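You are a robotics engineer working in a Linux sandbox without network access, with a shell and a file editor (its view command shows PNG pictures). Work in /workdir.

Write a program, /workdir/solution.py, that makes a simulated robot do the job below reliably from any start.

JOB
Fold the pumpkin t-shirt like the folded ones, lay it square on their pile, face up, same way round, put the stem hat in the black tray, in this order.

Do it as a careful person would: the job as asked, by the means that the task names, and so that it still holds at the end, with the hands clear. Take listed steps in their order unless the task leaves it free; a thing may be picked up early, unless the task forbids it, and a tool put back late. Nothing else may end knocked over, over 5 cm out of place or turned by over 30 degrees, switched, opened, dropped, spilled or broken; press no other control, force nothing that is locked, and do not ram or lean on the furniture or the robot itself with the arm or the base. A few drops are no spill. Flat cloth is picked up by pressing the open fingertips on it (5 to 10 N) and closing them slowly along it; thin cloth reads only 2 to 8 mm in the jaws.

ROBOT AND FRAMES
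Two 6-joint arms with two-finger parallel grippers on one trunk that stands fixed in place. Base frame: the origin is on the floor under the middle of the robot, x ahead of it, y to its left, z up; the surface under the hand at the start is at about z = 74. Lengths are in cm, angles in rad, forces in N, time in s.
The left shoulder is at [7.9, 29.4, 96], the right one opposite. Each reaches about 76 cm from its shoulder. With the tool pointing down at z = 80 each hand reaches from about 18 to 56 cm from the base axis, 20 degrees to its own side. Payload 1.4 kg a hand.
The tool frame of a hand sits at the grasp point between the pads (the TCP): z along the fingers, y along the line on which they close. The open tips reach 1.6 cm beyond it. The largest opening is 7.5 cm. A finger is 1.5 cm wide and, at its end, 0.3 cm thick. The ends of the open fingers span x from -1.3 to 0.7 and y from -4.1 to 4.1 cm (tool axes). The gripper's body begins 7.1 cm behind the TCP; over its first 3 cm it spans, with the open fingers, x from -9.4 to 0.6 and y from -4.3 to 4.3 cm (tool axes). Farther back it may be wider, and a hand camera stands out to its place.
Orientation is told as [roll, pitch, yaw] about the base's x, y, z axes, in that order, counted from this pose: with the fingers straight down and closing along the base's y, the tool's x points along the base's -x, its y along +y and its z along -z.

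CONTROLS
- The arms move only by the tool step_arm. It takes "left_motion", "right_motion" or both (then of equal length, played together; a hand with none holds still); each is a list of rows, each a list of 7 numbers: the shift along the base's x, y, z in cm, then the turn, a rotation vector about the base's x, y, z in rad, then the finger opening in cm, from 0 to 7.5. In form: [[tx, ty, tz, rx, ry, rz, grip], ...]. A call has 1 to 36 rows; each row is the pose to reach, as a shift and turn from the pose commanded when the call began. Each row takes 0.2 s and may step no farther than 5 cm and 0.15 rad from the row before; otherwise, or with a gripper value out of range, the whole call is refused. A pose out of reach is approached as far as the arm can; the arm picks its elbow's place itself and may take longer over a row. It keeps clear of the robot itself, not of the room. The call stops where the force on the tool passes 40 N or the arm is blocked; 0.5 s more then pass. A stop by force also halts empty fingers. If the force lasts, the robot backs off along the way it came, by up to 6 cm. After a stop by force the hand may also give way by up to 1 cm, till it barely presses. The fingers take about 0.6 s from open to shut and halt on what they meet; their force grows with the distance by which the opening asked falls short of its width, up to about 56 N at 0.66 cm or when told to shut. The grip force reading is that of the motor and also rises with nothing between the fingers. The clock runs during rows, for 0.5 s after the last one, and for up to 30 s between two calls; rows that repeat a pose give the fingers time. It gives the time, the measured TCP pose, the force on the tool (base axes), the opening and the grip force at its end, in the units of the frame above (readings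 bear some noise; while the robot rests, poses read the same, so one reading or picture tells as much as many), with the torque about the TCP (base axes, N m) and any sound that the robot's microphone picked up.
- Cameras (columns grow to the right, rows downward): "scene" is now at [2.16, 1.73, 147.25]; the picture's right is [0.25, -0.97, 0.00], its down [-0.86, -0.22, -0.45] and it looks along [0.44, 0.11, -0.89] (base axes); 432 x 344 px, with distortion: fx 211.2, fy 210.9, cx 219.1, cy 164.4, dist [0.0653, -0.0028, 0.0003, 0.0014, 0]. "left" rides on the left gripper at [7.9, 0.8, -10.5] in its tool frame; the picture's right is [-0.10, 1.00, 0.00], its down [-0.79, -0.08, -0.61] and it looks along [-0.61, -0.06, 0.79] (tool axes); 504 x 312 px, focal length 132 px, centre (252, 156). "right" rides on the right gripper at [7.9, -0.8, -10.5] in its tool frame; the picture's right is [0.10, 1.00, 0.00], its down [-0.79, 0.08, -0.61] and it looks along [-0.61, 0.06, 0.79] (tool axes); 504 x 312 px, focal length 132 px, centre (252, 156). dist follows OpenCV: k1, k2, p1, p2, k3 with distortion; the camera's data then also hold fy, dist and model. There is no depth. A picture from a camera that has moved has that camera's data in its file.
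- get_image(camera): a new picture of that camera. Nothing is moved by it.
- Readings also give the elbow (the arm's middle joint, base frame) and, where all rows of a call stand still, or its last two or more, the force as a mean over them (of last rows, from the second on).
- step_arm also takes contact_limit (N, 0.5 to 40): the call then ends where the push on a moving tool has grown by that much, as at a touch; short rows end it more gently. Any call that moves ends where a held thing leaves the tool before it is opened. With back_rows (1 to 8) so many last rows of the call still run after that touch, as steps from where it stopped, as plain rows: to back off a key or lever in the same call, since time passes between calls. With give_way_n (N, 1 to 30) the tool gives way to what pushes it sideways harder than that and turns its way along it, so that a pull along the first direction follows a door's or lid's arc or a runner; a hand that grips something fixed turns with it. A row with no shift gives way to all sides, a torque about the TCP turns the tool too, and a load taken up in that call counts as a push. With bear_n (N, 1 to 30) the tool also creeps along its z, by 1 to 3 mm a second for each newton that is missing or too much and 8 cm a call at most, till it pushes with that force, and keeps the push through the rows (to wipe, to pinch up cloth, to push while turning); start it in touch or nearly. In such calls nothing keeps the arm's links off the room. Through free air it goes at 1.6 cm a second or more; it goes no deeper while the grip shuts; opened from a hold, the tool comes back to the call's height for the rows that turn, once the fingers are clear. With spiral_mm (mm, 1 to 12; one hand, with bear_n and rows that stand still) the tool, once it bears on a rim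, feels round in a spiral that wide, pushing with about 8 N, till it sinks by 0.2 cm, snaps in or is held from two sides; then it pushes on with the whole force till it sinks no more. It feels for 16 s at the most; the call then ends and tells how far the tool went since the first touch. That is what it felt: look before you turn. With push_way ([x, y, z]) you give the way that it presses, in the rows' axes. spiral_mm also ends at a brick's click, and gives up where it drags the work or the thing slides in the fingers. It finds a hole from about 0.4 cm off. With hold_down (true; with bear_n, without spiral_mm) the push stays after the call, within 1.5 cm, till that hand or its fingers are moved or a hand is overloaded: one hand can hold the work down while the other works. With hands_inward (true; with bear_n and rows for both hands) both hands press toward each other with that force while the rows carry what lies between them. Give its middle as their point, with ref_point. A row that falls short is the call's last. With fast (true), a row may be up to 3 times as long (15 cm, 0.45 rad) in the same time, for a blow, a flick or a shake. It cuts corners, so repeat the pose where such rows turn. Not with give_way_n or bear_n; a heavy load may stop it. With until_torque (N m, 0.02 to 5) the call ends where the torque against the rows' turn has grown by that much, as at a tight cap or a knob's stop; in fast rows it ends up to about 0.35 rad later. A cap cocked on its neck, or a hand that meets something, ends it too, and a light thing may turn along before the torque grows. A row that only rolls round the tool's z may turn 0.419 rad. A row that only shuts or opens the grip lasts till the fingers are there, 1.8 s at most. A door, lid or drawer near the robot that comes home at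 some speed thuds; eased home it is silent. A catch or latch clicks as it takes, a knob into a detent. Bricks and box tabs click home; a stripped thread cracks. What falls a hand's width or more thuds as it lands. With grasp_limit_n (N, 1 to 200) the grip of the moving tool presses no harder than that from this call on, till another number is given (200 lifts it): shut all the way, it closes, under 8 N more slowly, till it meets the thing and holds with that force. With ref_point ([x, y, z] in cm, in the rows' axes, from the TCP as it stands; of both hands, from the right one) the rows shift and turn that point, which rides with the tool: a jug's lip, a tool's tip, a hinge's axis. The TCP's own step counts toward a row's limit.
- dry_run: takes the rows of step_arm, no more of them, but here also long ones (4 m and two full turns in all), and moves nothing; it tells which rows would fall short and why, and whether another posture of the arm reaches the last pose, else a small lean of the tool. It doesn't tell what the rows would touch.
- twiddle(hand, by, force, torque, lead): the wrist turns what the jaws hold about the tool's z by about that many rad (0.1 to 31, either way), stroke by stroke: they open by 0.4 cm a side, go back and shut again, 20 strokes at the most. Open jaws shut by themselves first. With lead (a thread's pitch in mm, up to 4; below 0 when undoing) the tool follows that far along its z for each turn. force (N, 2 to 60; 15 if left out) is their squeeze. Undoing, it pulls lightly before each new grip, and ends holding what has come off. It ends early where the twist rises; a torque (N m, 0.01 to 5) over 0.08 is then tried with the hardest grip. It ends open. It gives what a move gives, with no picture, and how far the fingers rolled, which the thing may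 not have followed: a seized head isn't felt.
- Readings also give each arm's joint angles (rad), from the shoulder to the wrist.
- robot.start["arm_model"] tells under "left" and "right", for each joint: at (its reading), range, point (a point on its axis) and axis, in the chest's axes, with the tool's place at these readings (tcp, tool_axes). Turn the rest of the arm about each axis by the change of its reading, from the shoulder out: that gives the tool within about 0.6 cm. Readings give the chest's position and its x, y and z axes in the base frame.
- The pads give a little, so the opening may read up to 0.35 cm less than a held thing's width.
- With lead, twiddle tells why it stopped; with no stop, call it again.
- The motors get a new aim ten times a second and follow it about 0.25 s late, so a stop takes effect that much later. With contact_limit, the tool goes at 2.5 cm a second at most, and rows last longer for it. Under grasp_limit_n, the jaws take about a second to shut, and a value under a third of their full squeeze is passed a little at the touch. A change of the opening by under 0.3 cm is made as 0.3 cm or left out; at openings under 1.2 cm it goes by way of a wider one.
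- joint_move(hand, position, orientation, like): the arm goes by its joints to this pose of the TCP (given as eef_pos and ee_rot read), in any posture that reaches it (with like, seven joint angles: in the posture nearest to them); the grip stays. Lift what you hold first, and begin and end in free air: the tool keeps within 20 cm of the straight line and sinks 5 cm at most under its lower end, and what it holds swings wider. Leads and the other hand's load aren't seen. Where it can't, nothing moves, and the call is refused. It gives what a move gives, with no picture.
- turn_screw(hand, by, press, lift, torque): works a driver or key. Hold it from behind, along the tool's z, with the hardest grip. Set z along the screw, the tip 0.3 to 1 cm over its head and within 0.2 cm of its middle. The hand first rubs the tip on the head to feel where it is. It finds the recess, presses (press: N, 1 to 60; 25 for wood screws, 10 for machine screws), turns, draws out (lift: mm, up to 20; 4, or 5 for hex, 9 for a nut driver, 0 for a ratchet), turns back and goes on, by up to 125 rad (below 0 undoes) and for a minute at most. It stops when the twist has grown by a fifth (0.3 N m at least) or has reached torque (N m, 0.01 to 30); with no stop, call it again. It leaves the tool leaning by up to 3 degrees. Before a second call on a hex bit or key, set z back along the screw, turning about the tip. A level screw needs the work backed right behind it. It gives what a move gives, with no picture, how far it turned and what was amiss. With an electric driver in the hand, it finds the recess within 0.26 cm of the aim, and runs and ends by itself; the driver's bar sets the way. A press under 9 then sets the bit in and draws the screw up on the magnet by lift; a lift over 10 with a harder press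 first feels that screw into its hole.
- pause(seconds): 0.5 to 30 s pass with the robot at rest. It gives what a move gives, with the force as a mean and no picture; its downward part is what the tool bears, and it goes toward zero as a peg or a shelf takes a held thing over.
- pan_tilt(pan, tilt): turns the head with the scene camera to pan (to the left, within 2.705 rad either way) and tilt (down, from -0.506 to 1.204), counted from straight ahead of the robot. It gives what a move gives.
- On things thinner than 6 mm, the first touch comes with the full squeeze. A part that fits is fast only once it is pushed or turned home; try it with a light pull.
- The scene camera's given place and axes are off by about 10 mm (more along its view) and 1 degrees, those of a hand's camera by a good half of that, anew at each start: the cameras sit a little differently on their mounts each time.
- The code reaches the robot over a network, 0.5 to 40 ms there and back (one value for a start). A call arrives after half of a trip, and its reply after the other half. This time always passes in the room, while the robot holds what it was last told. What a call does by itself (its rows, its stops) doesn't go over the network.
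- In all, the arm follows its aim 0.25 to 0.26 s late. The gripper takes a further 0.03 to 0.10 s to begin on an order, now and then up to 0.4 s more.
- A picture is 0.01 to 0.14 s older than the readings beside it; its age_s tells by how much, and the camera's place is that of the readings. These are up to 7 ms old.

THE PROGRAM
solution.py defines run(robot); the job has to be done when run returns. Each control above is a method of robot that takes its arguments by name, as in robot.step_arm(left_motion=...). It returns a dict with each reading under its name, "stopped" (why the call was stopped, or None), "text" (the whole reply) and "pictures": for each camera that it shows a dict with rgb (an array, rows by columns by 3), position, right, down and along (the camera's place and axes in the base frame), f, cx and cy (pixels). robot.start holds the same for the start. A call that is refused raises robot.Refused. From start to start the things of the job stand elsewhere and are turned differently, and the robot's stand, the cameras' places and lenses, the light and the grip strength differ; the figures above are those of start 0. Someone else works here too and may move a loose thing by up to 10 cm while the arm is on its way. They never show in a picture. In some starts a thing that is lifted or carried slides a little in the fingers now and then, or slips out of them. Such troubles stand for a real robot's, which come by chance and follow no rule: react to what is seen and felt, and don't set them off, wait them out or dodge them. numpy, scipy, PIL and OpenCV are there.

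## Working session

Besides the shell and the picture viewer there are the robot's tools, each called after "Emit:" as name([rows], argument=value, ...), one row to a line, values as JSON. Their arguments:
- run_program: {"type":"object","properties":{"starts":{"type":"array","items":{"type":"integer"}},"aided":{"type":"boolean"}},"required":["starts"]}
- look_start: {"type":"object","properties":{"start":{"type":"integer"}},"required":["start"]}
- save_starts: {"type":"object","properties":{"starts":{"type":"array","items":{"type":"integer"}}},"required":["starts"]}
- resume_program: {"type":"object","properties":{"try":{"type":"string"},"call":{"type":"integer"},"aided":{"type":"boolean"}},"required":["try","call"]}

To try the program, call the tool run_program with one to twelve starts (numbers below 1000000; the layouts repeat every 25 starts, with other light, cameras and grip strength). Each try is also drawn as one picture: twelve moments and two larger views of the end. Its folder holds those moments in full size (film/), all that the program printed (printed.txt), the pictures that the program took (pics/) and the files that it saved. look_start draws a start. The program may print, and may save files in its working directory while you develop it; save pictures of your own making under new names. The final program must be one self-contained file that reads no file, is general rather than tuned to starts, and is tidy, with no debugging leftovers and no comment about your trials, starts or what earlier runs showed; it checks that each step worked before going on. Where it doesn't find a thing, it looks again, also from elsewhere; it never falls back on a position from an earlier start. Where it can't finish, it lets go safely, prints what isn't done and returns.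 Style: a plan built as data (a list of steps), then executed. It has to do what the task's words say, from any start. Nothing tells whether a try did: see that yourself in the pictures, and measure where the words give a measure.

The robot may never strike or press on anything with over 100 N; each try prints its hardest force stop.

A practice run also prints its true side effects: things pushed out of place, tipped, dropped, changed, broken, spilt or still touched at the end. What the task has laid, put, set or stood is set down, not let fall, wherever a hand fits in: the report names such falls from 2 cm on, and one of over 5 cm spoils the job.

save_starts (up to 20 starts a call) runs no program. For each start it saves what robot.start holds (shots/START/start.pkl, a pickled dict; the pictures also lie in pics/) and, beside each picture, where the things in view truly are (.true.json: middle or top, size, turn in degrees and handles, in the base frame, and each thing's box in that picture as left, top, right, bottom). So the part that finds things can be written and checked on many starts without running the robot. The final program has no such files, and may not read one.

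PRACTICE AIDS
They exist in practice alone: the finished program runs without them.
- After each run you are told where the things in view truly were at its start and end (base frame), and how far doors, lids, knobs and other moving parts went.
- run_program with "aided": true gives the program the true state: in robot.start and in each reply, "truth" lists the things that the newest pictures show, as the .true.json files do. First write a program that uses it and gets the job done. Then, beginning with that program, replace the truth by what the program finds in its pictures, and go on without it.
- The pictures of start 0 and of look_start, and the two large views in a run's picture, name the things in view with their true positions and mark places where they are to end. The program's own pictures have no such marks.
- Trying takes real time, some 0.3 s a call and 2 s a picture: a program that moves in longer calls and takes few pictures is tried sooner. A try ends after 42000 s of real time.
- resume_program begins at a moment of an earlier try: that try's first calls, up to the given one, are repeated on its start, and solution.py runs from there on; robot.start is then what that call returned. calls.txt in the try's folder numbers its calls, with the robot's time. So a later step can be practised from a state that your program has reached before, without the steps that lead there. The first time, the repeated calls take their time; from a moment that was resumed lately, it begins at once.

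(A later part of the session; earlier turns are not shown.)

View /workdir/v/o.png

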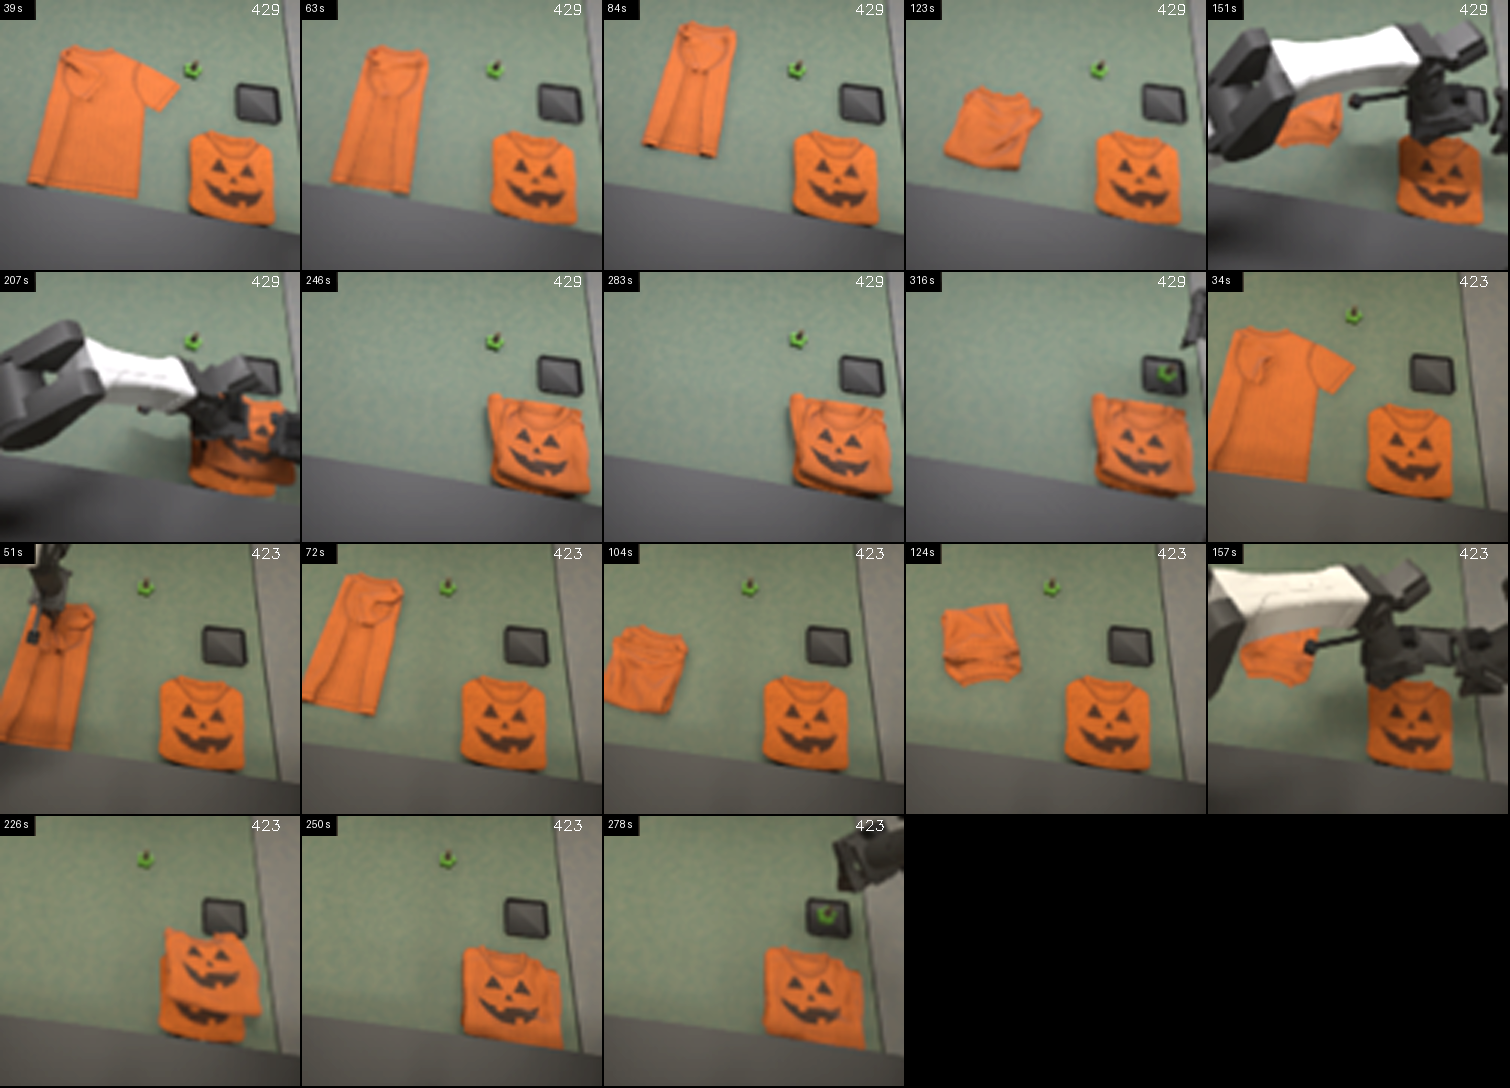

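```bash
cd /workdir; ls; ls dev; wc -l dev/p1.py dev/p2.py; md5sum solution.py dev/final_36.py; nproc
```

```text
run 31 started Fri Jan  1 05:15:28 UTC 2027
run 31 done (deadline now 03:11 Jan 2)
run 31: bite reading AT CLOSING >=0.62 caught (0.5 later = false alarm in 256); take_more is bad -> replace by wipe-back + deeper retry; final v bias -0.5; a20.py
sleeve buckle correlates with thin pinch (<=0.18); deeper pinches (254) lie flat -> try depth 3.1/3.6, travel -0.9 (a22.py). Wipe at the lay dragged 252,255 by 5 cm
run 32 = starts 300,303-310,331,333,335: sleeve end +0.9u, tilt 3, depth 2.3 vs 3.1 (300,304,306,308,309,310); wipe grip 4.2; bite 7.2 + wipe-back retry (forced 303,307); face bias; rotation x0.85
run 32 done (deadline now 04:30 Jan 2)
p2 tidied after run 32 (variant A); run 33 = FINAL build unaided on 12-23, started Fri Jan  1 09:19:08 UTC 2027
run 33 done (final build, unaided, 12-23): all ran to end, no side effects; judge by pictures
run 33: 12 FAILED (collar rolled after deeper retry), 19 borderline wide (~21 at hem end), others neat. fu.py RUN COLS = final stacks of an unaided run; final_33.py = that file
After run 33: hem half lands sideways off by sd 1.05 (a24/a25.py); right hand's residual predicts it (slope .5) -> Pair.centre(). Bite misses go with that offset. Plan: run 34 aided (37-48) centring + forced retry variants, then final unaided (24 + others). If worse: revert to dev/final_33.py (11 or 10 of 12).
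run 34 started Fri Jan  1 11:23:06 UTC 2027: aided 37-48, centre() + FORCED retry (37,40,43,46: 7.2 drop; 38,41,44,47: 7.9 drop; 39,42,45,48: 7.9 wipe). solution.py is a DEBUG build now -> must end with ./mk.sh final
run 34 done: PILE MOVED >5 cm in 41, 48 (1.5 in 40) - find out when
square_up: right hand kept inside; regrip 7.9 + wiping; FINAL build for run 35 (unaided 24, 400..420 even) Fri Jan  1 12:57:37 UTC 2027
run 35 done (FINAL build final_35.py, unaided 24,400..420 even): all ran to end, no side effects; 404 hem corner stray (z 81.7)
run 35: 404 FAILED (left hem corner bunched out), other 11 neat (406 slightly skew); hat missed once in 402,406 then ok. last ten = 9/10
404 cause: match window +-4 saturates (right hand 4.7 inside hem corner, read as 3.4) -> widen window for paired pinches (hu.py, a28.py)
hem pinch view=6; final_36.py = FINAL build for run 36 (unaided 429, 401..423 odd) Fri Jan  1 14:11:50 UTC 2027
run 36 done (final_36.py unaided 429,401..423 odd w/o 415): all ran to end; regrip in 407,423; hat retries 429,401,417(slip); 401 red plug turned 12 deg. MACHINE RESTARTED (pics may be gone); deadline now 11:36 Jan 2
run 36 judged from film.png (eu.py): 423, 429 FAILED (hem half sticks out 2-3 cm); 401,407,419 borderline. Hem corners' spread S grows from ~6.5 to 9-14 during handling -> investigate (a29.py)
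dev
pics
runs
shots
solution.py
start0
v
a1.py
a10.py
a11.py
a12.py
a13.py
a14.py
a15.py
a16.py
a17.py
a18.py
a19.py
a2.py
a20.py
a21.py
a22.py
a23.py
a24.py
a25.py
a26.py
a27.py
a28.py
a29.py
a3.py
a30.py
a4.py
a5.py
a6.py
a6b.py
a7.py
a8.py
a9.py
cal.py
debug.py
e1.py
e10.py
e11.py
e12.py
e2.py
e3.py
e4.py
e5.py
e6.py
e7.py
e8.py
e9.py
eu.py
fake.py
fin.py
final_33.py
final_35.py
final_36.py
fm.py
fu.py
grid.py
h1.py
hatu.py
hu.py
k2.py
kin.py
last.py
lg.sh
lib0.py
lib1.py
lib2.py
lib3.py
lib4.py
log.txt
mk.sh
mu.py
mv.py
old_p1_20.py
old_p1_21.py
old_p1_24.py
old_p1_27.py
old_p1_28.py
old_p1_29.py
old_p1_30.py
old_p1_31.py
old_p1_32.py
old_p1_33.py
old_p2_20.py
old_p2_21.py
old_p2_24.py
old_p2_27.py
old_p2_28.py
old_p2_29.py
old_p2_30.py
old_p2_31.py
old_p2_32.py
old_p2_33.py
old_p2_34.py
old_p2_34b.py
old_p2_35.py
old_var_27.py
old_var_28.py
old_var_29.py
old_var_30.py
old_var_31.py
old_var_32.py
old_var_34.py
p1.py
p2.py
pr.py
su.py
sv.py
t.py
t1.py
t2.py
t3.py
t4.py
t5.py
t6.py
true_piles.json
tv.py
var.py
view.py
wu.py
xu.py
z.py
  641 dev/p1.py
  740 dev/p2.py
 1381 total
4ed161bdd495549015fb191680820035  solution.py
4ed161bdd495549015fb191680820035  dev/final_36.py
2
```

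```bash
cd /workdir/dev; sed -n 1,520p p1.py
```

```text
"""Fold the pumpkin t-shirt, lay it on the pile of folded ones, put the stem hat in the tray.

The shirt lies face down with its hem toward the robot. Its sides are folded in by the sleeve tips
and its hem is folded up to the collar. The packet is turned round on the table, taken by its open
end and laid over onto the pile, where it comes to lie face up with the collar away from the robot.

The scene camera tells where things are; the hand cameras guide the last centimetres.
Lengths are in cm and headings in degrees, in the base frame. A hand's pose is that of its tips.
"""
from collections import namedtuple
from contextlib import suppress
from dataclasses import dataclass, field
from functools import partial

import cv2
import numpy as np
from scipy.optimize import least_squares
from scipy.spatial.transform import Rotation

UP = np.array([0, 0, 1.0])
LEVEL = np.array([1, 1, 0.0])
SIDES = {"left": 1, "right": -1}

# The robot.
SHOULDER = {"left": np.array([6, 30, 96.0]), "right": np.array([6, -30, 96.0])}
UPPER_ARM, FOREARM, WRIST_LINK = 26.4, 25.2, 7.35
POINTING_DOWN = np.diag([-1, 1, -1.0])
TIP = np.array([0, 0, 1.6])                 # from the TCP, in tool axes
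WRIST = np.array([-4.24, 0, -18.35])        # from the tips, in tool axes
CAMERA_CORNER = np.array([9.6, 0, -10.8])   # from the tips, in tool axes
SAG = 0.7                                   # how far under its aim a hand comes to rest
PLATE_EDGE, PLATE_TOP = 16.0, 85.5          # the plate on which the arms stand
PAIR_LEAN, PAIR_GAP = 33, 10.6              # what hands side by side need to clear each other
HEAD_VIEWS = [(0.15, 1.05), (0.15, 0.9), (0.45, 1.1), (-0.2, 1.05)]

# The things. The shirt's outline is given as (u from the hem, v from the middle).
TABLE = 74.0
HEM_CORNER, SLEEVE_TIP, NECK_POINT, NAPE = (0, 15.05), (30.6, 23), (39.7, 5.1), (38.5, 0)
OPEN_SIDE = [HEM_CORNER, (22.7, 15), (22.3, 18.8), SLEEVE_TIP, (35, 16), NECK_POINT]
PILE_OUTLINE = [(-9.9, 8.7), (8.1, 8.7), (9.9, 5.1), (8.7, 0), (9.9, -5.1), (8.1, -8.7), (-9.9, -8.7)]
PILE_HEIGHT, LAID_HEIGHT = 4.1, 7.7
TRAY_SIZE, TRAY_HEIGHT, TRAY_FLOOR = 10.0, 1.8, 0.4
HAT_WIDTH, HAT_BRIM = 4.45, 1.2             # how wide its leaves are, and how high they stand
STEM_GRIP = (0.4, 3.0)                      # how far beyond its axis and how high the tips take the stem
HAT_CARRY = 3.8                             # just enough to clear the tray's rim
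HANDOVER = np.array([50, 2, TABLE])         # a free spot that both hands reach


class Trouble(Exception):
    """A step did not go as planned."""


# ---------------------------------------------------------------- geometry

def vec(*values):
    return np.array(values, float)


def unit(v):
    return v / np.linalg.norm(v)


def wrap(deg):
    return (deg + 180) % 360 - 180


def direction(deg):
    return vec(np.cos(np.radians(deg)), np.sin(np.radians(deg)), 0)


def heading(v):
    return np.degrees(np.arctan2(v[1], v[0]))


def at_height(point, z):
    return vec(point[0], point[1], z)


def distance(a, b):
    """Distance along the table."""
    return np.hypot(a[0] - b[0], a[1] - b[1])


def rotation(rotvec):
    return Rotation.from_rotvec(rotvec).as_matrix()


def blend(first, last, share):
    """The orientation that lies the given share of the way between two others."""
    return rotation(Rotation.from_matrix(last @ first.T).as_rotvec() * share) @ first


def leaned(axes, toward, deg):
    """The tool's axes after its body has leaned over toward a level direction."""
    return rotation(np.cross(UP, toward) * np.radians(deg)) @ axes


def upright(yaw):
    return rotation(UP * np.radians(yaw)) @ POINTING_DOWN


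class Frame:
    """A place and heading on the table: u runs along the heading, v to its left."""

    def __init__(self, origin, deg):
        self.origin, self.deg = at_height(origin, TABLE), wrap(deg)
        self.u, self.v = direction(deg), direction(deg + 90)

    def at(self, u, v, z=0.0):
        return self.origin + u * self.u + v * self.v + z * UP

    def local(self, points):
        offset = np.asarray(points)[..., :2] - self.origin[:2]
        return offset @ self.u[:2], offset @ self.v[:2]

    def polygon(self, corners):
        return np.array([self.at(u, v) for u, v in corners])

    def shifted(self, by):
        return Frame(self.origin + by, self.deg)


# ---------------------------------------------------------------- the arms

def reach(hand, place):
    return distance(place, SHOULDER[hand])


def nearer_hand(place):
    return min(SIDES, key=lambda hand: reach(hand, place))


def table_reading(hand, place):
    """The height at which a hand reads the table: the farther out, the more the arm sags."""
    return TABLE + 0.2 + 0.6 * min(reach(hand, place) / 50, 1.1) ** 4


def posture(hand, tip, axes):
    """Reach to spare (cm), wrist pitch and wrist roll (rad) of an arm with its tool so placed."""
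    wrist = tip + axes @ WRIST - SHOULDER[hand]
    out = unit(wrist * LEVEL)
    across = np.cross(UP, out)
    along = axes[:, 2]
    link = unit(along - (along @ across) * across)
    span = vec(wrist @ out - 2, wrist[2]) - WRIST_LINK * vec(link @ out, link[2])
    length = np.linalg.norm(span)
    bend = np.arccos(np.clip((length**2 + FOREARM**2 - UPPER_ARM**2) / (2 * length * FOREARM), -1, 1))
    pitch = np.arctan2(span[1], span[0]) - bend - np.arctan2(link[2], link @ out) - 0.25
    normal = np.cross(across, link)
    roll = np.arctan2(axes[:, 0] @ np.cross(normal, along), axes[:, 0] @ normal)
    return UPPER_ARM + FOREARM - length, pitch, roll


def reaches(hand, tip, axes, spare=2.5):
    slack, pitch, roll = posture(hand, tip, axes)
    return slack > spare and pitch < 1.3 and abs(roll) < 1.9


def least_lean(hand, tip, yaw, toward=None, spare=3.0):
    """The most upright tool axes that reach a place, leaning toward the shoulder or as told."""
    if toward is None:
        toward = unit((SHOULDER[hand] - tip) * LEVEL)
    for deg in range(60):
        axes = leaned(upright(yaw), toward, deg)
        if reaches(hand, tip, axes, spare):
            return axes
    raise Trouble(f"the {hand} hand does not reach {np.round(tip)}")


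def within_joints(hand, tip, axes):
    """The given axes, turned no more than the joints' ranges make necessary."""
    def misses(turn):
        slack, pitch, roll = posture(hand, tip, rotation(turn) @ axes)
        return [*turn, *(30 * np.maximum([(1.8 - slack) / 10, pitch - 1.5, abs(roll) - 1.98], 0))]

    return rotation(least_squares(misses, np.zeros(3)).x) @ axes


def paired(hand, tip, deg, pitch=0.0):
    """Tool axes for work side by side: closing along a heading, leaning apart, pitched forward."""
    side = SIDES[hand]
    for lean in range(PAIR_LEAN, 41):
        axes = leaned(upright(deg - 90 * side), direction(deg + 90 * side), lean)
        axes = leaned(axes, direction(deg), pitch)
        if posture(hand, tip, axes)[0] > 2.5:
            break
    return axes


class Pose(namedtuple("Pose", "tip axes grip", defaults=(None, None, None))):
    def raised(self, by):
        return self._replace(tip=self.tip + by * UP)

    def finger_tips(self):
        return np.array([self.tip + self.axes @ vec(0.45, side * (self.grip / 2 + 0.15), 0)
                         for side in (-1, 1)])


ASIDE = {"left": Pose(vec(36, 42, 88), leaned(upright(20), direction(153), 11), 3),
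         "right": Pose(vec(32, -24, 90), leaned(upright(45), direction(-90), 20), 3)}
PARKED = {"left": Pose(vec(24, 50, 98), leaned(upright(45), direction(-135), 17), 4),
          "right": Pose(vec(24, -45, 98), leaned(upright(-30), direction(140), 16), 4)}


class Arms:
    """Moves the hands along ways of poses. What a pose leaves open stays as it is."""

    def __init__(self, robot):
        self.robot, self.reply = robot, robot.start
        self.aim = {hand: self.pose(hand) for hand in SIDES}

    def pose(self, hand):
        axes = Rotation.from_euler("xyz", self.reply[hand + "_ee_rot"]).as_matrix() @ POINTING_DOWN
        tip = np.array(self.reply[hand + "_eef_pos"]) + axes @ TIP
        return Pose(tip, axes, float(np.clip(self.reply[hand + "_opening"], 0, 7.5)))

    def lag(self, hand):
        """How far the aim lies beyond the place that the soft arm has got to."""
        return self.aim[hand].tip - self.pose(hand).tip

    def holds(self, hand, least=0.09):
        return self.aim[hand].grip == 0 and self.pose(hand).grip > least

    def move(self, ways, step=4.8, turn=0.145, **options):
        rows = [{hand: self.aim[hand] for hand in ways}]
        for poses in zip(*ways.values()):
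            goal = {hand: Pose(*(old if new is None else new for new, old in zip(pose, rows[-1][hand])))
                    for hand, pose in zip(ways, poses)}
            for row in self._divide(rows[-1], self._reachable(goal), step, turn):
                rows += self._divide(rows[-1], self._reachable(row), 4.9, 0.148)
        self.play({hand: [row[hand] for row in rows[1:]] for hand in ways}, **options)

    def play(self, paths, **options):
        """Send rows as they are, in as many calls as it takes."""
        for first in range(0, len(next(iter(paths.values()))), 36):
            part = {hand: path[first:first + 36] for hand, path in paths.items()}
            motions = {hand + "_motion": [self._row(hand, pose) for pose in path]
                       for hand, path in part.items()}
            self.reply = self.robot.step_arm(**motions, **options)
            stopped = self.reply["stopped"]
            for hand, path in part.items():
                self._note_aim(hand, path[-1], "bear_n" in options)
            if stopped and ("contact_limit" in options or "bear_n" in options):
                return
            if stopped:
                raise Trouble(stopped)
            if "out of reach" in self.reply["text"]:
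                return

    def bear(self, paths, force):
        self.play(paths, bear_n=force, push_way=[0, 0, -1])

    def press(self, hands, force):
        """Lower hands till they bear on what is under them."""
        for _ in range(3):
            self.bear({hand: [self.aim[hand]] * 8 for hand in hands}, force)
            hands = [hand for hand in hands if self.reply[hand + "_force"][2] < 2.5]
            if self.reply["stopped"] or not hands:
                return

    def lift(self, shifts):
        """Come off the table from where the hands are; pressing has bent the arms out of their aim."""
        with suppress(Trouble):
            self.move({hand: [Pose(self.pose(hand).tip + shift + SAG * UP)] * 2
                       for hand, shift in shifts.items()})

    def _note_aim(self, hand, goal, bearing):
        reached = self.pose(hand)
        if self.reply["stopped"] or "out of reach" in self.reply["text"]:
            goal = reached._replace(grip=goal.grip)
        elif bearing:
            give = 0.2 + (reach(hand, goal.tip) / 35) ** 2
            goal = goal._replace(tip=at_height(goal.tip, reached.tip[2] - give))
        self.aim[hand] = goal

    def _row(self, hand, pose):
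        start = self.aim[hand]
        shift = (pose.tip - pose.axes @ TIP) - (start.tip - start.axes @ TIP)
        turn = Rotation.from_matrix(pose.axes @ start.axes.T).as_rotvec()
        return [float(x) for x in (*shift, *turn, pose.grip)]

    def apart(self, tips):
        """Aims for one hand or both, moved so far that the hands clear each other."""
        left, right = (tips.get(hand, self.aim[hand].tip) for hand in SIDES)
        lack = max(0, PAIR_GAP - distance(left, right)) * unit((left - right) * LEVEL) / len(tips)
        return {hand: tip + SIDES[hand] * lack for hand, tip in tips.items()}

    def _reachable(self, row):
        """The row with the hands far enough apart and leaning as their joints need."""
        tips = self.apart({hand: pose.tip for hand, pose in row.items()})
        return {hand: Pose(tips[hand], within_joints(hand, tips[hand], pose.axes), pose.grip)
                for hand, pose in row.items()}

    @staticmethod
    def _divide(first, last, step, turn):
        count = 1
        for hand, a in first.items():
            b = last[hand]
            count = max(count, np.linalg.norm(b.tip - a.tip) / step,
                        np.linalg.norm(b.tip - a.tip - (b.axes - a.axes) @ TIP) / 4.9,
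                        Rotation.from_matrix(b.axes @ a.axes.T).magnitude() / turn)
        return [{hand: Pose(a.tip + (last[hand].tip - a.tip) * share,
                            blend(a.axes, last[hand].axes, share),
                            a.grip + (last[hand].grip - a.grip) * share) for hand, a in first.items()}
                for share in np.linspace(0, 1, int(np.ceil(count)) + 1)[1:]]

    def rise(self, hands, z=86.0):
        low = [hand for hand in hands if self.aim[hand].tip[2] < z - 0.5]
        if low:
            self.move({hand: [Pose(at_height(self.aim[hand].tip, z))] for hand in low})

    def park(self, hands=tuple(SIDES)):
        """Take the hands out of the scene camera's view."""
        away = [hand for hand in hands if not self.parked(hand)]
        if away:
            self.rise(away)
            self.move({hand: [ASIDE[hand], PARKED[hand]] for hand in away})
        for hand in away:
            aim = self.aim[hand]
            self.aim[hand] = aim._replace(tip=at_height(aim.tip, self.pose(hand).tip[2] + SAG))

    def parked(self, hand):
        return distance(self.aim[hand].tip, PARKED[hand].tip) < 3

    def come(self, goals):
        """Bring hands from wherever they are to poses in free air over the table."""
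        self.rise(goals, 82.0)
        self.move({hand: [ASIDE[hand] if self.parked(hand) else Pose(), goal]
                   for hand, goal in goals.items()})

    def settle(self, ways, **options):
        """Move so that the hands themselves, not just their aims, get to the poses."""
        self.move({hand: [pose._replace(tip=pose.tip + self.lag(hand)) for pose in way]
                   for hand, way in ways.items()}, **options)

    def arrive(self, hand, pose):
        """Work a hand closely up to a pose against the friction of its joints."""
        for _ in range(5):
            self.settle({hand: [pose] * 3})
            tip = self.pose(hand).tip
            if distance(tip, pose.tip) < 0.25 and abs(tip[2] - pose.tip[2]) < 0.5:
                return

    def nudge(self, shifts, **options):
        """Move along ways that are given as shifts from where the hands are."""
        self.move({hand: [Pose(self.aim[hand].tip + shift) for shift in way]
                   for hand, way in shifts.items()}, **options)


# ---------------------------------------------------------------- pictures

GRID = 0.25
MAT = np.array([120, 150, 120.0])   # the colour that the mat has once a picture is white-balanced
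ORANGE = 0.065                      # the redness halfway between the mat's and the cloth's


def project(picture, points):
    """Columns and rows at which points show."""
    offset = np.asarray(points, float) - picture["position"]
    depth = offset @ picture["along"]
    x, y = (offset @ picture[axis] / np.maximum(depth, 1e-3) for axis in ("right", "down"))
    if "dist" in picture:
        k1, k2, p1, p2, k3 = picture["dist"]
        r = np.minimum(x * x + y * y, 4)
        scale = 1 + k1 * r + k2 * r**2 + k3 * r**3
        x, y = (x * scale + 2 * p1 * x * y + p2 * (r + 2 * x * x),
                y * scale + p1 * (r + 2 * y * y) + 2 * p2 * x * y)
    return (np.where(depth > 0, picture["cx"] + picture["f"] * x, -9),
            np.where(depth > 0, picture["cy"] + picture.get("fy", picture["f"]) * y, -9))


class TopView:
    """A picture redrawn as a map of the level plane at height z. What it doesn't show is black."""

    def __init__(self, picture, z, centre=(44, 4), half=(32, 52), grid=GRID):
        self.z, self.grid, self.corner = z, grid, vec(*centre[:2]) - half
        counts = np.round(2 * np.ones(2) * half / grid).astype(int) + 1
        x, y = np.meshgrid(*(low + np.arange(n) * grid for low, n in zip(self.corner, counts)))
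        self.points = np.stack([x, y, np.full_like(x, z)], -1)
        columns, rows = (np.clip(a, -9, 9999).astype("f4") for a in project(picture, self.points))
        self.rgb = cv2.remap(picture["rgb"].astype("f4"), columns, rows, cv2.INTER_LINEAR)
        self.shown = self.rgb.max(-1) > 3

    def redness(self):
        return (self.rgb[..., 0] - self.rgb[..., 1]) / (self.rgb.sum(-1) + 12)

    def orange(self):
        return self.redness() > ORANGE

    def mat_green(self):
        return self.redness() < -0.05

    def leaf_green(self):
        red, green, blue = np.moveaxis(self.rgb / MAT, -1, 0)
        return (green > 1.35 * blue + 0.05) & (green > 1.1 * red)

    def darkness(self):
        return np.clip(1 - self.rgb.max(-1) / MAT.max(), 0, 1) * self.shown

    def patches(self, mask, least_area, trim=3):
        """The connected parts of a mask, with their holes filled and thin lines left out."""
        filled = np.zeros(mask.shape, "u1")
        cv2.drawContours(filled, self._contours(mask.astype("u1")), -1, 1, cv2.FILLED)
        filled = cv2.morphologyEx(filled, cv2.MORPH_OPEN, np.ones((trim, trim)))
        found = []
        for contour in self._contours(filled):
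            if cv2.contourArea(contour) * self.grid**2 > least_area:
                inside = cv2.drawContours(np.zeros_like(filled), [contour], -1, 1, cv2.FILLED) > 0
                outline = self.points[contour[:, 0, 1], contour[:, 0, 0]]
                core = cv2.erode(inside.astype("u1"), np.ones((9, 9))) > 0
                vivid = self.rgb[..., 0] - self.rgb[..., 1]
                printed = core & (vivid < 0.6 * np.median(vivid[inside]))
                found.append(Patch(self.points[inside], outline, self.points[printed], self.grid))
        return found

    @staticmethod
    def _contours(mask):
        return cv2.findContours(mask, cv2.RETR_EXTERNAL, cv2.CHAIN_APPROX_NONE)[0]


class Patch:
    """A region of a top view: its points, its outline and the points of the dark print on it."""

    def __init__(self, points, outline, printed, grid):
        self.points, self.outline, self.printed = points, outline, printed
        self.area, self.centre = len(points) * grid**2, points.mean(0)
        self.shows_face = len(printed) * grid**2 > 10
        self.frame = self.length = self.width = self.fill = None

    def boxed(self, deg):
        """Fit the smallest rectangle whose length runs within 40 degrees of a heading."""
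        boxes = []
        for angle in deg + np.arange(-40, 40.5, 1.0):
            low, high = np.percentile(Frame(self.centre, angle).local(self.points[::3]), [2, 98], axis=1)
            boxes.append((np.prod(high - low), angle, (low + high) / 2, (high - low) / 0.96))
        _, angle, middle, (self.length, self.width) = min(boxes, key=lambda box: box[0])
        self.frame = Frame(Frame(self.centre, angle).at(*middle), angle)
        self.fill = self.area / (self.length * self.width)
        return self


def white_balance(picture):
    """The gains that give the mat its usual colour. The mat is the least red part of the table."""
    view = TopView(picture, TABLE, (46, 10), (24, 32), 1.0)
    colours, redness = view.rgb[view.shown], view.redness()[view.shown]
    return MAT / np.median(colours[redness <= np.percentile(redness, 40)], axis=0)


def nearest(patches, point):
    return min(patches, key=lambda patch: distance(patch.centre, point), default=None)


def shirt_outline(folded=(), half_width=9.0):
    """The shirt's outline with the given sides (+1 left, -1 right) folded in."""
    folded_side = [(0, half_width), (37.9, half_width), NECK_POINT]
    left, right = ([(u, side * v) for u, v in (folded_side if side in folded else OPEN_SIDE)]
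                   for side in (1, -1))
    return np.array(left + [NAPE] + right[::-1])


def fit_outline(picture, patch, corners, guess):
    """The frame in which an outline fits a patch best, and the share of the patch's edge it meets."""
    eye = picture["position"]
    hidden = eye[0] + (PLATE_EDGE - eye[0]) * (eye[2] - TABLE) / (eye[2] - PLATE_TOP)
    points = patch.outline[patch.outline[:, 0] > hidden + 2.5][::2]
    edges = np.roll(corners, -1, 0) - corners

    def gaps(x):
        offset = np.stack(Frame(x[:2], x[2]).local(points), 1)[:, None] - corners
        share = np.clip((offset * edges).sum(-1) / (edges**2).sum(-1), 0, 1)
        return np.linalg.norm(offset - share[..., None] * edges, axis=-1).min(1)

    x = vec(*guess.origin[:2], guess.deg)
    for scale in (3.0, 1.3):
        x = least_squares(gaps, x, loss="cauchy", f_scale=scale).x
    return Frame(x[:2], x[2]), np.mean(gaps(x) < 1.5)


def cloth_patches(picture, z):
    view = TopView(picture, TABLE + z)
    return view.patches(view.orange(), 150)


def find_spread_shirt(picture):
    for patch in cloth_patches(picture, 0.3):
        if patch.area > 900:
            guesses = (Frame(patch.centre - 20.5 * direction(deg), deg) for deg in (0, -20, 20))
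            frame, share = max((fit_outline(picture, patch, shirt_outline(), guess) for guess in guesses),
                               key=lambda fit: fit[1])
            if share > 0.75:
                return frame, patch
    return None


def width_near_hem(shirt, patch):
    u, _ = shirt.local(patch.points)
    return np.sum((3 < u) & (u < 10)) * GRID**2 / 7


def room_before_hem(picture, shirt):
    """How much bare mat shows between the hem and the table's edge."""
    view = TopView(picture, TABLE, shirt.origin, 14)
    u, v = shirt.local(view.points)
    return np.sum(view.mat_green() & (-10 < u) & (u < 0) & (abs(v) < 8)) * GRID**2 / 16


def find_pile(picture, near):
    """The folded shirts: a filled rectangle of cloth with the dark face printed on it."""
    boxes = [patch.boxed(0) for patch in cloth_patches(picture, PILE_HEIGHT) if patch.area < 500]
    return nearest([box for box in boxes if 15 < box.width < 23 and 15 < box.length < 25
                    and box.fill > 0.88 and box.shows_face], near)


def match_face(face, seen):
    """The frame of a seen print, given that of the same print elsewhere, and how alike they are."""
    def drawn(points, frame, margin):
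        bins = [np.arange(min(along) - margin, max(along) + margin, GRID)
                for along in face.frame.local(face.printed)]
        return cv2.GaussianBlur(np.histogram2d(*frame.local(points), bins)[0].astype("f4"), (0, 0), 2)
```

```bash
cd /workdir/dev; sed -n 520,641p p1.py
```

```text
    pattern, found = drawn(face.printed, face.frame, 1), []
    for deg in face.frame.deg + np.arange(-40, 41.0):
        frame = Frame(seen.printed.mean(0) + face.frame.origin - face.printed.mean(0), deg)
        score = cv2.matchTemplate(drawn(seen.printed, frame, 7), pattern, cv2.TM_CCORR_NORMED)
        shift = np.array(np.unravel_index(score.argmax(), score.shape)) * GRID - 6
        found.append((Frame(frame.at(*shift), deg), score.max()))
    return max(found, key=lambda candidate: candidate[1])


def find_tray(picture, near=(48, 0, TABLE), within=(20, 44)):
    """The tray shows as a square black rim with brighter ground all round it."""
    reach = TRAY_SIZE / 2 + 2
    view = TopView(picture, near[2] + TRAY_HEIGHT - 0.3, near, np.add(within, reach))
    darkness, half = view.darkness(), int(reach / GRID)
    inner = np.s_[half:-half, half:-half]
    spots = np.stack(np.meshgrid(*[np.arange(-half - 10, half + 11) * GRID] * 2), -1)
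    found = []
    for deg in range(-45, 45, 5):
        out = np.abs(Frame(vec(0, 0), deg).local(spots)).max(0) - TRAY_SIZE / 2
        rim, ground = (-0.9 < out) & (out < 0), (0.8 < out) & (out < 1.8)
        contrast = cv2.filter2D(darkness, -1, rim / rim.sum() - ground / ground.sum())[inner]
        found.append((contrast.max(), Frame(view.points[inner].reshape(-1, 3)[contrast.argmax()], deg)))
    contrast, frame = max(found, key=lambda candidate: candidate[0])
    return frame if contrast > 0.4 else None


def find_hat(picture, near, close=False):
    """The middle of the hat's foot. From close by, the width of its leaves tells how far off it is."""
    area = {"centre": near, "half": 14, "grid": 0.1} if close else {"grid": 0.2}
    view, eye = TopView(picture, near[2] + HAT_BRIM, **area), picture["position"]
    hats = []
    for patch in view.patches(view.leaf_green(), 4):
        middle, radius = cv2.minEnclosingCircle(patch.outline[:, :2].astype("f4"))
        ray = at_height(middle, view.z) - eye
        width = np.ptp(patch.outline @ unit(np.cross(UP, ray)))
        if 1.5 < radius < 4:
            scale = HAT_WIDTH / width if close and abs(width - HAT_WIDTH) < 0.9 else 1
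            hats.append(eye + scale * ray - HAT_BRIM * UP)
    return min(hats, key=lambda hat: distance(hat, near), default=None)


def match(picture, outline, around, levels, size=4.0, search=3.5):
    """The shift that fits a prism of cloth best to a picture, judged near one point, and how well."""
    grid = 0.1
    view = TopView(picture, np.mean(levels), around, size, grid)
    weight = (np.clip((view.redness() - ORANGE) / 0.1, -1, 1) * (view.rgb.max(-1) > 25)).astype("f4")
    margin = int(round(search / grid))
    shape = np.zeros(np.add(weight.shape, 2 * margin), "u1")
    eye = picture["position"]
    for z in np.linspace(*levels, 4):
        seen = eye[:2] + (outline[:, :2] - eye[:2]) * (eye[2] - view.z) / (eye[2] - z)
        cv2.fillPoly(shape, [np.round(((seen - view.corner) / grid + margin) * 16).astype("i4")],
                     255, cv2.LINE_8, 4)
    score = cv2.matchTemplate(shape.astype("f4") / 127.5 - 1, weight, cv2.TM_CCORR)
    score /= np.abs(weight).sum() + 1
    shift_y, shift_x = (margin - np.indices(score.shape)) * grid
    best = np.argmax(score - 0.025 * (shift_x**2 + shift_y**2) / search**2)
    return vec(shift_x.flat[best], shift_y.flat[best], 0), score.flat[best]


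def mount_error(picture, pose):
    """How far a hand camera sits from its given place (tool axes), judged by its own finger tips."""
    tips = pose.finger_tips()
    seen = []
    for column, row in np.stack(project(picture, tips), 1).astype(int):
        window = picture["rgb"][row - 18:row + 20, column - 17:column + 18].max(2).astype("f4")
        window = cv2.resize(window, None, fx=4, fy=4, interpolation=cv2.INTER_CUBIC)
        dark, bright = np.percentile(window[-16:], 8), np.percentile(window[:24], 20)
        labels = cv2.connectedComponents((window < (dark + bright) / 2).astype("u1"))[1]
        if bright < 1.7 * dark or not labels[-1].any():
            return None
        rows, columns = np.nonzero(labels == np.bincount(labels[-1][labels[-1] > 0]).argmax())
        if rows.min() < 8:
            return None
        seen.append([column - 17.5 + (columns[rows < rows.min() + 6].mean() + 0.5) / 4,
                     row - 18.5 + (rows.min() + 2.5) / 4])

    def misses(error):
        moved = {**picture, "position": picture["position"] + pose.axes @ error}
        return (np.stack(project(moved, tips), 1) - seen).ravel()

    fit = least_squares(misses, np.zeros(3))
    return fit.x if np.abs(fit.fun).max() < 4 else None


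class Eyes:
    def __init__(self, robot, arms):
        self.robot, self.arms = robot, arms
        self.head = None
        self.mount = {hand: np.zeros(3) for hand in SIDES}
        self.gains = {}

    def picture(self, camera):
        picture = self.robot.get_image(camera=camera)["pictures"][camera]
        if camera not in self.gains:
            self.gains[camera] = white_balance(picture)
        return {**picture, "rgb": (picture["rgb"] * self.gains[camera]).astype("f4")}

    def find(self, name, finder):
        """Look for a thing with the hands out of the way, from other head poses too if need be."""
        self.arms.park()
        for view in HEAD_VIEWS:
            if view != self.head:
                self.robot.pan_tilt(pan=view[0], tilt=view[1])
                self.head = view
            found = finder(self.picture("scene"))
            if found is not None:
                return found
        raise Trouble(f"the {name} is not to be seen")

    def from_hand(self, hand):
        """A hand camera's picture, with its mount corrected and the fingers blacked out."""
        picture, pose = self.picture(hand), self.arms.pose(hand)
        picture["position"] = picture["position"] + pose.axes @ self.mount[hand]
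        finger = np.array([(x, y, 0.15) for x in (-1.4, 0.8) for y in (-0.25, 0.6)]
                          + [(x, y, -7) for x in (-2.5, 2.5) for y in (-0.3, 4.5)])
        for side in (-1, 1):
            corners = pose.tip + ((finger + vec(0, pose.grip / 2, 0)) * vec(1, side, 1)) @ pose.axes.T
            hull = cv2.convexHull(np.stack(project(picture, corners), 1).astype("i4"))
            cv2.fillConvexPoly(picture["rgb"], hull, (0, 0, 0))
        return picture
```

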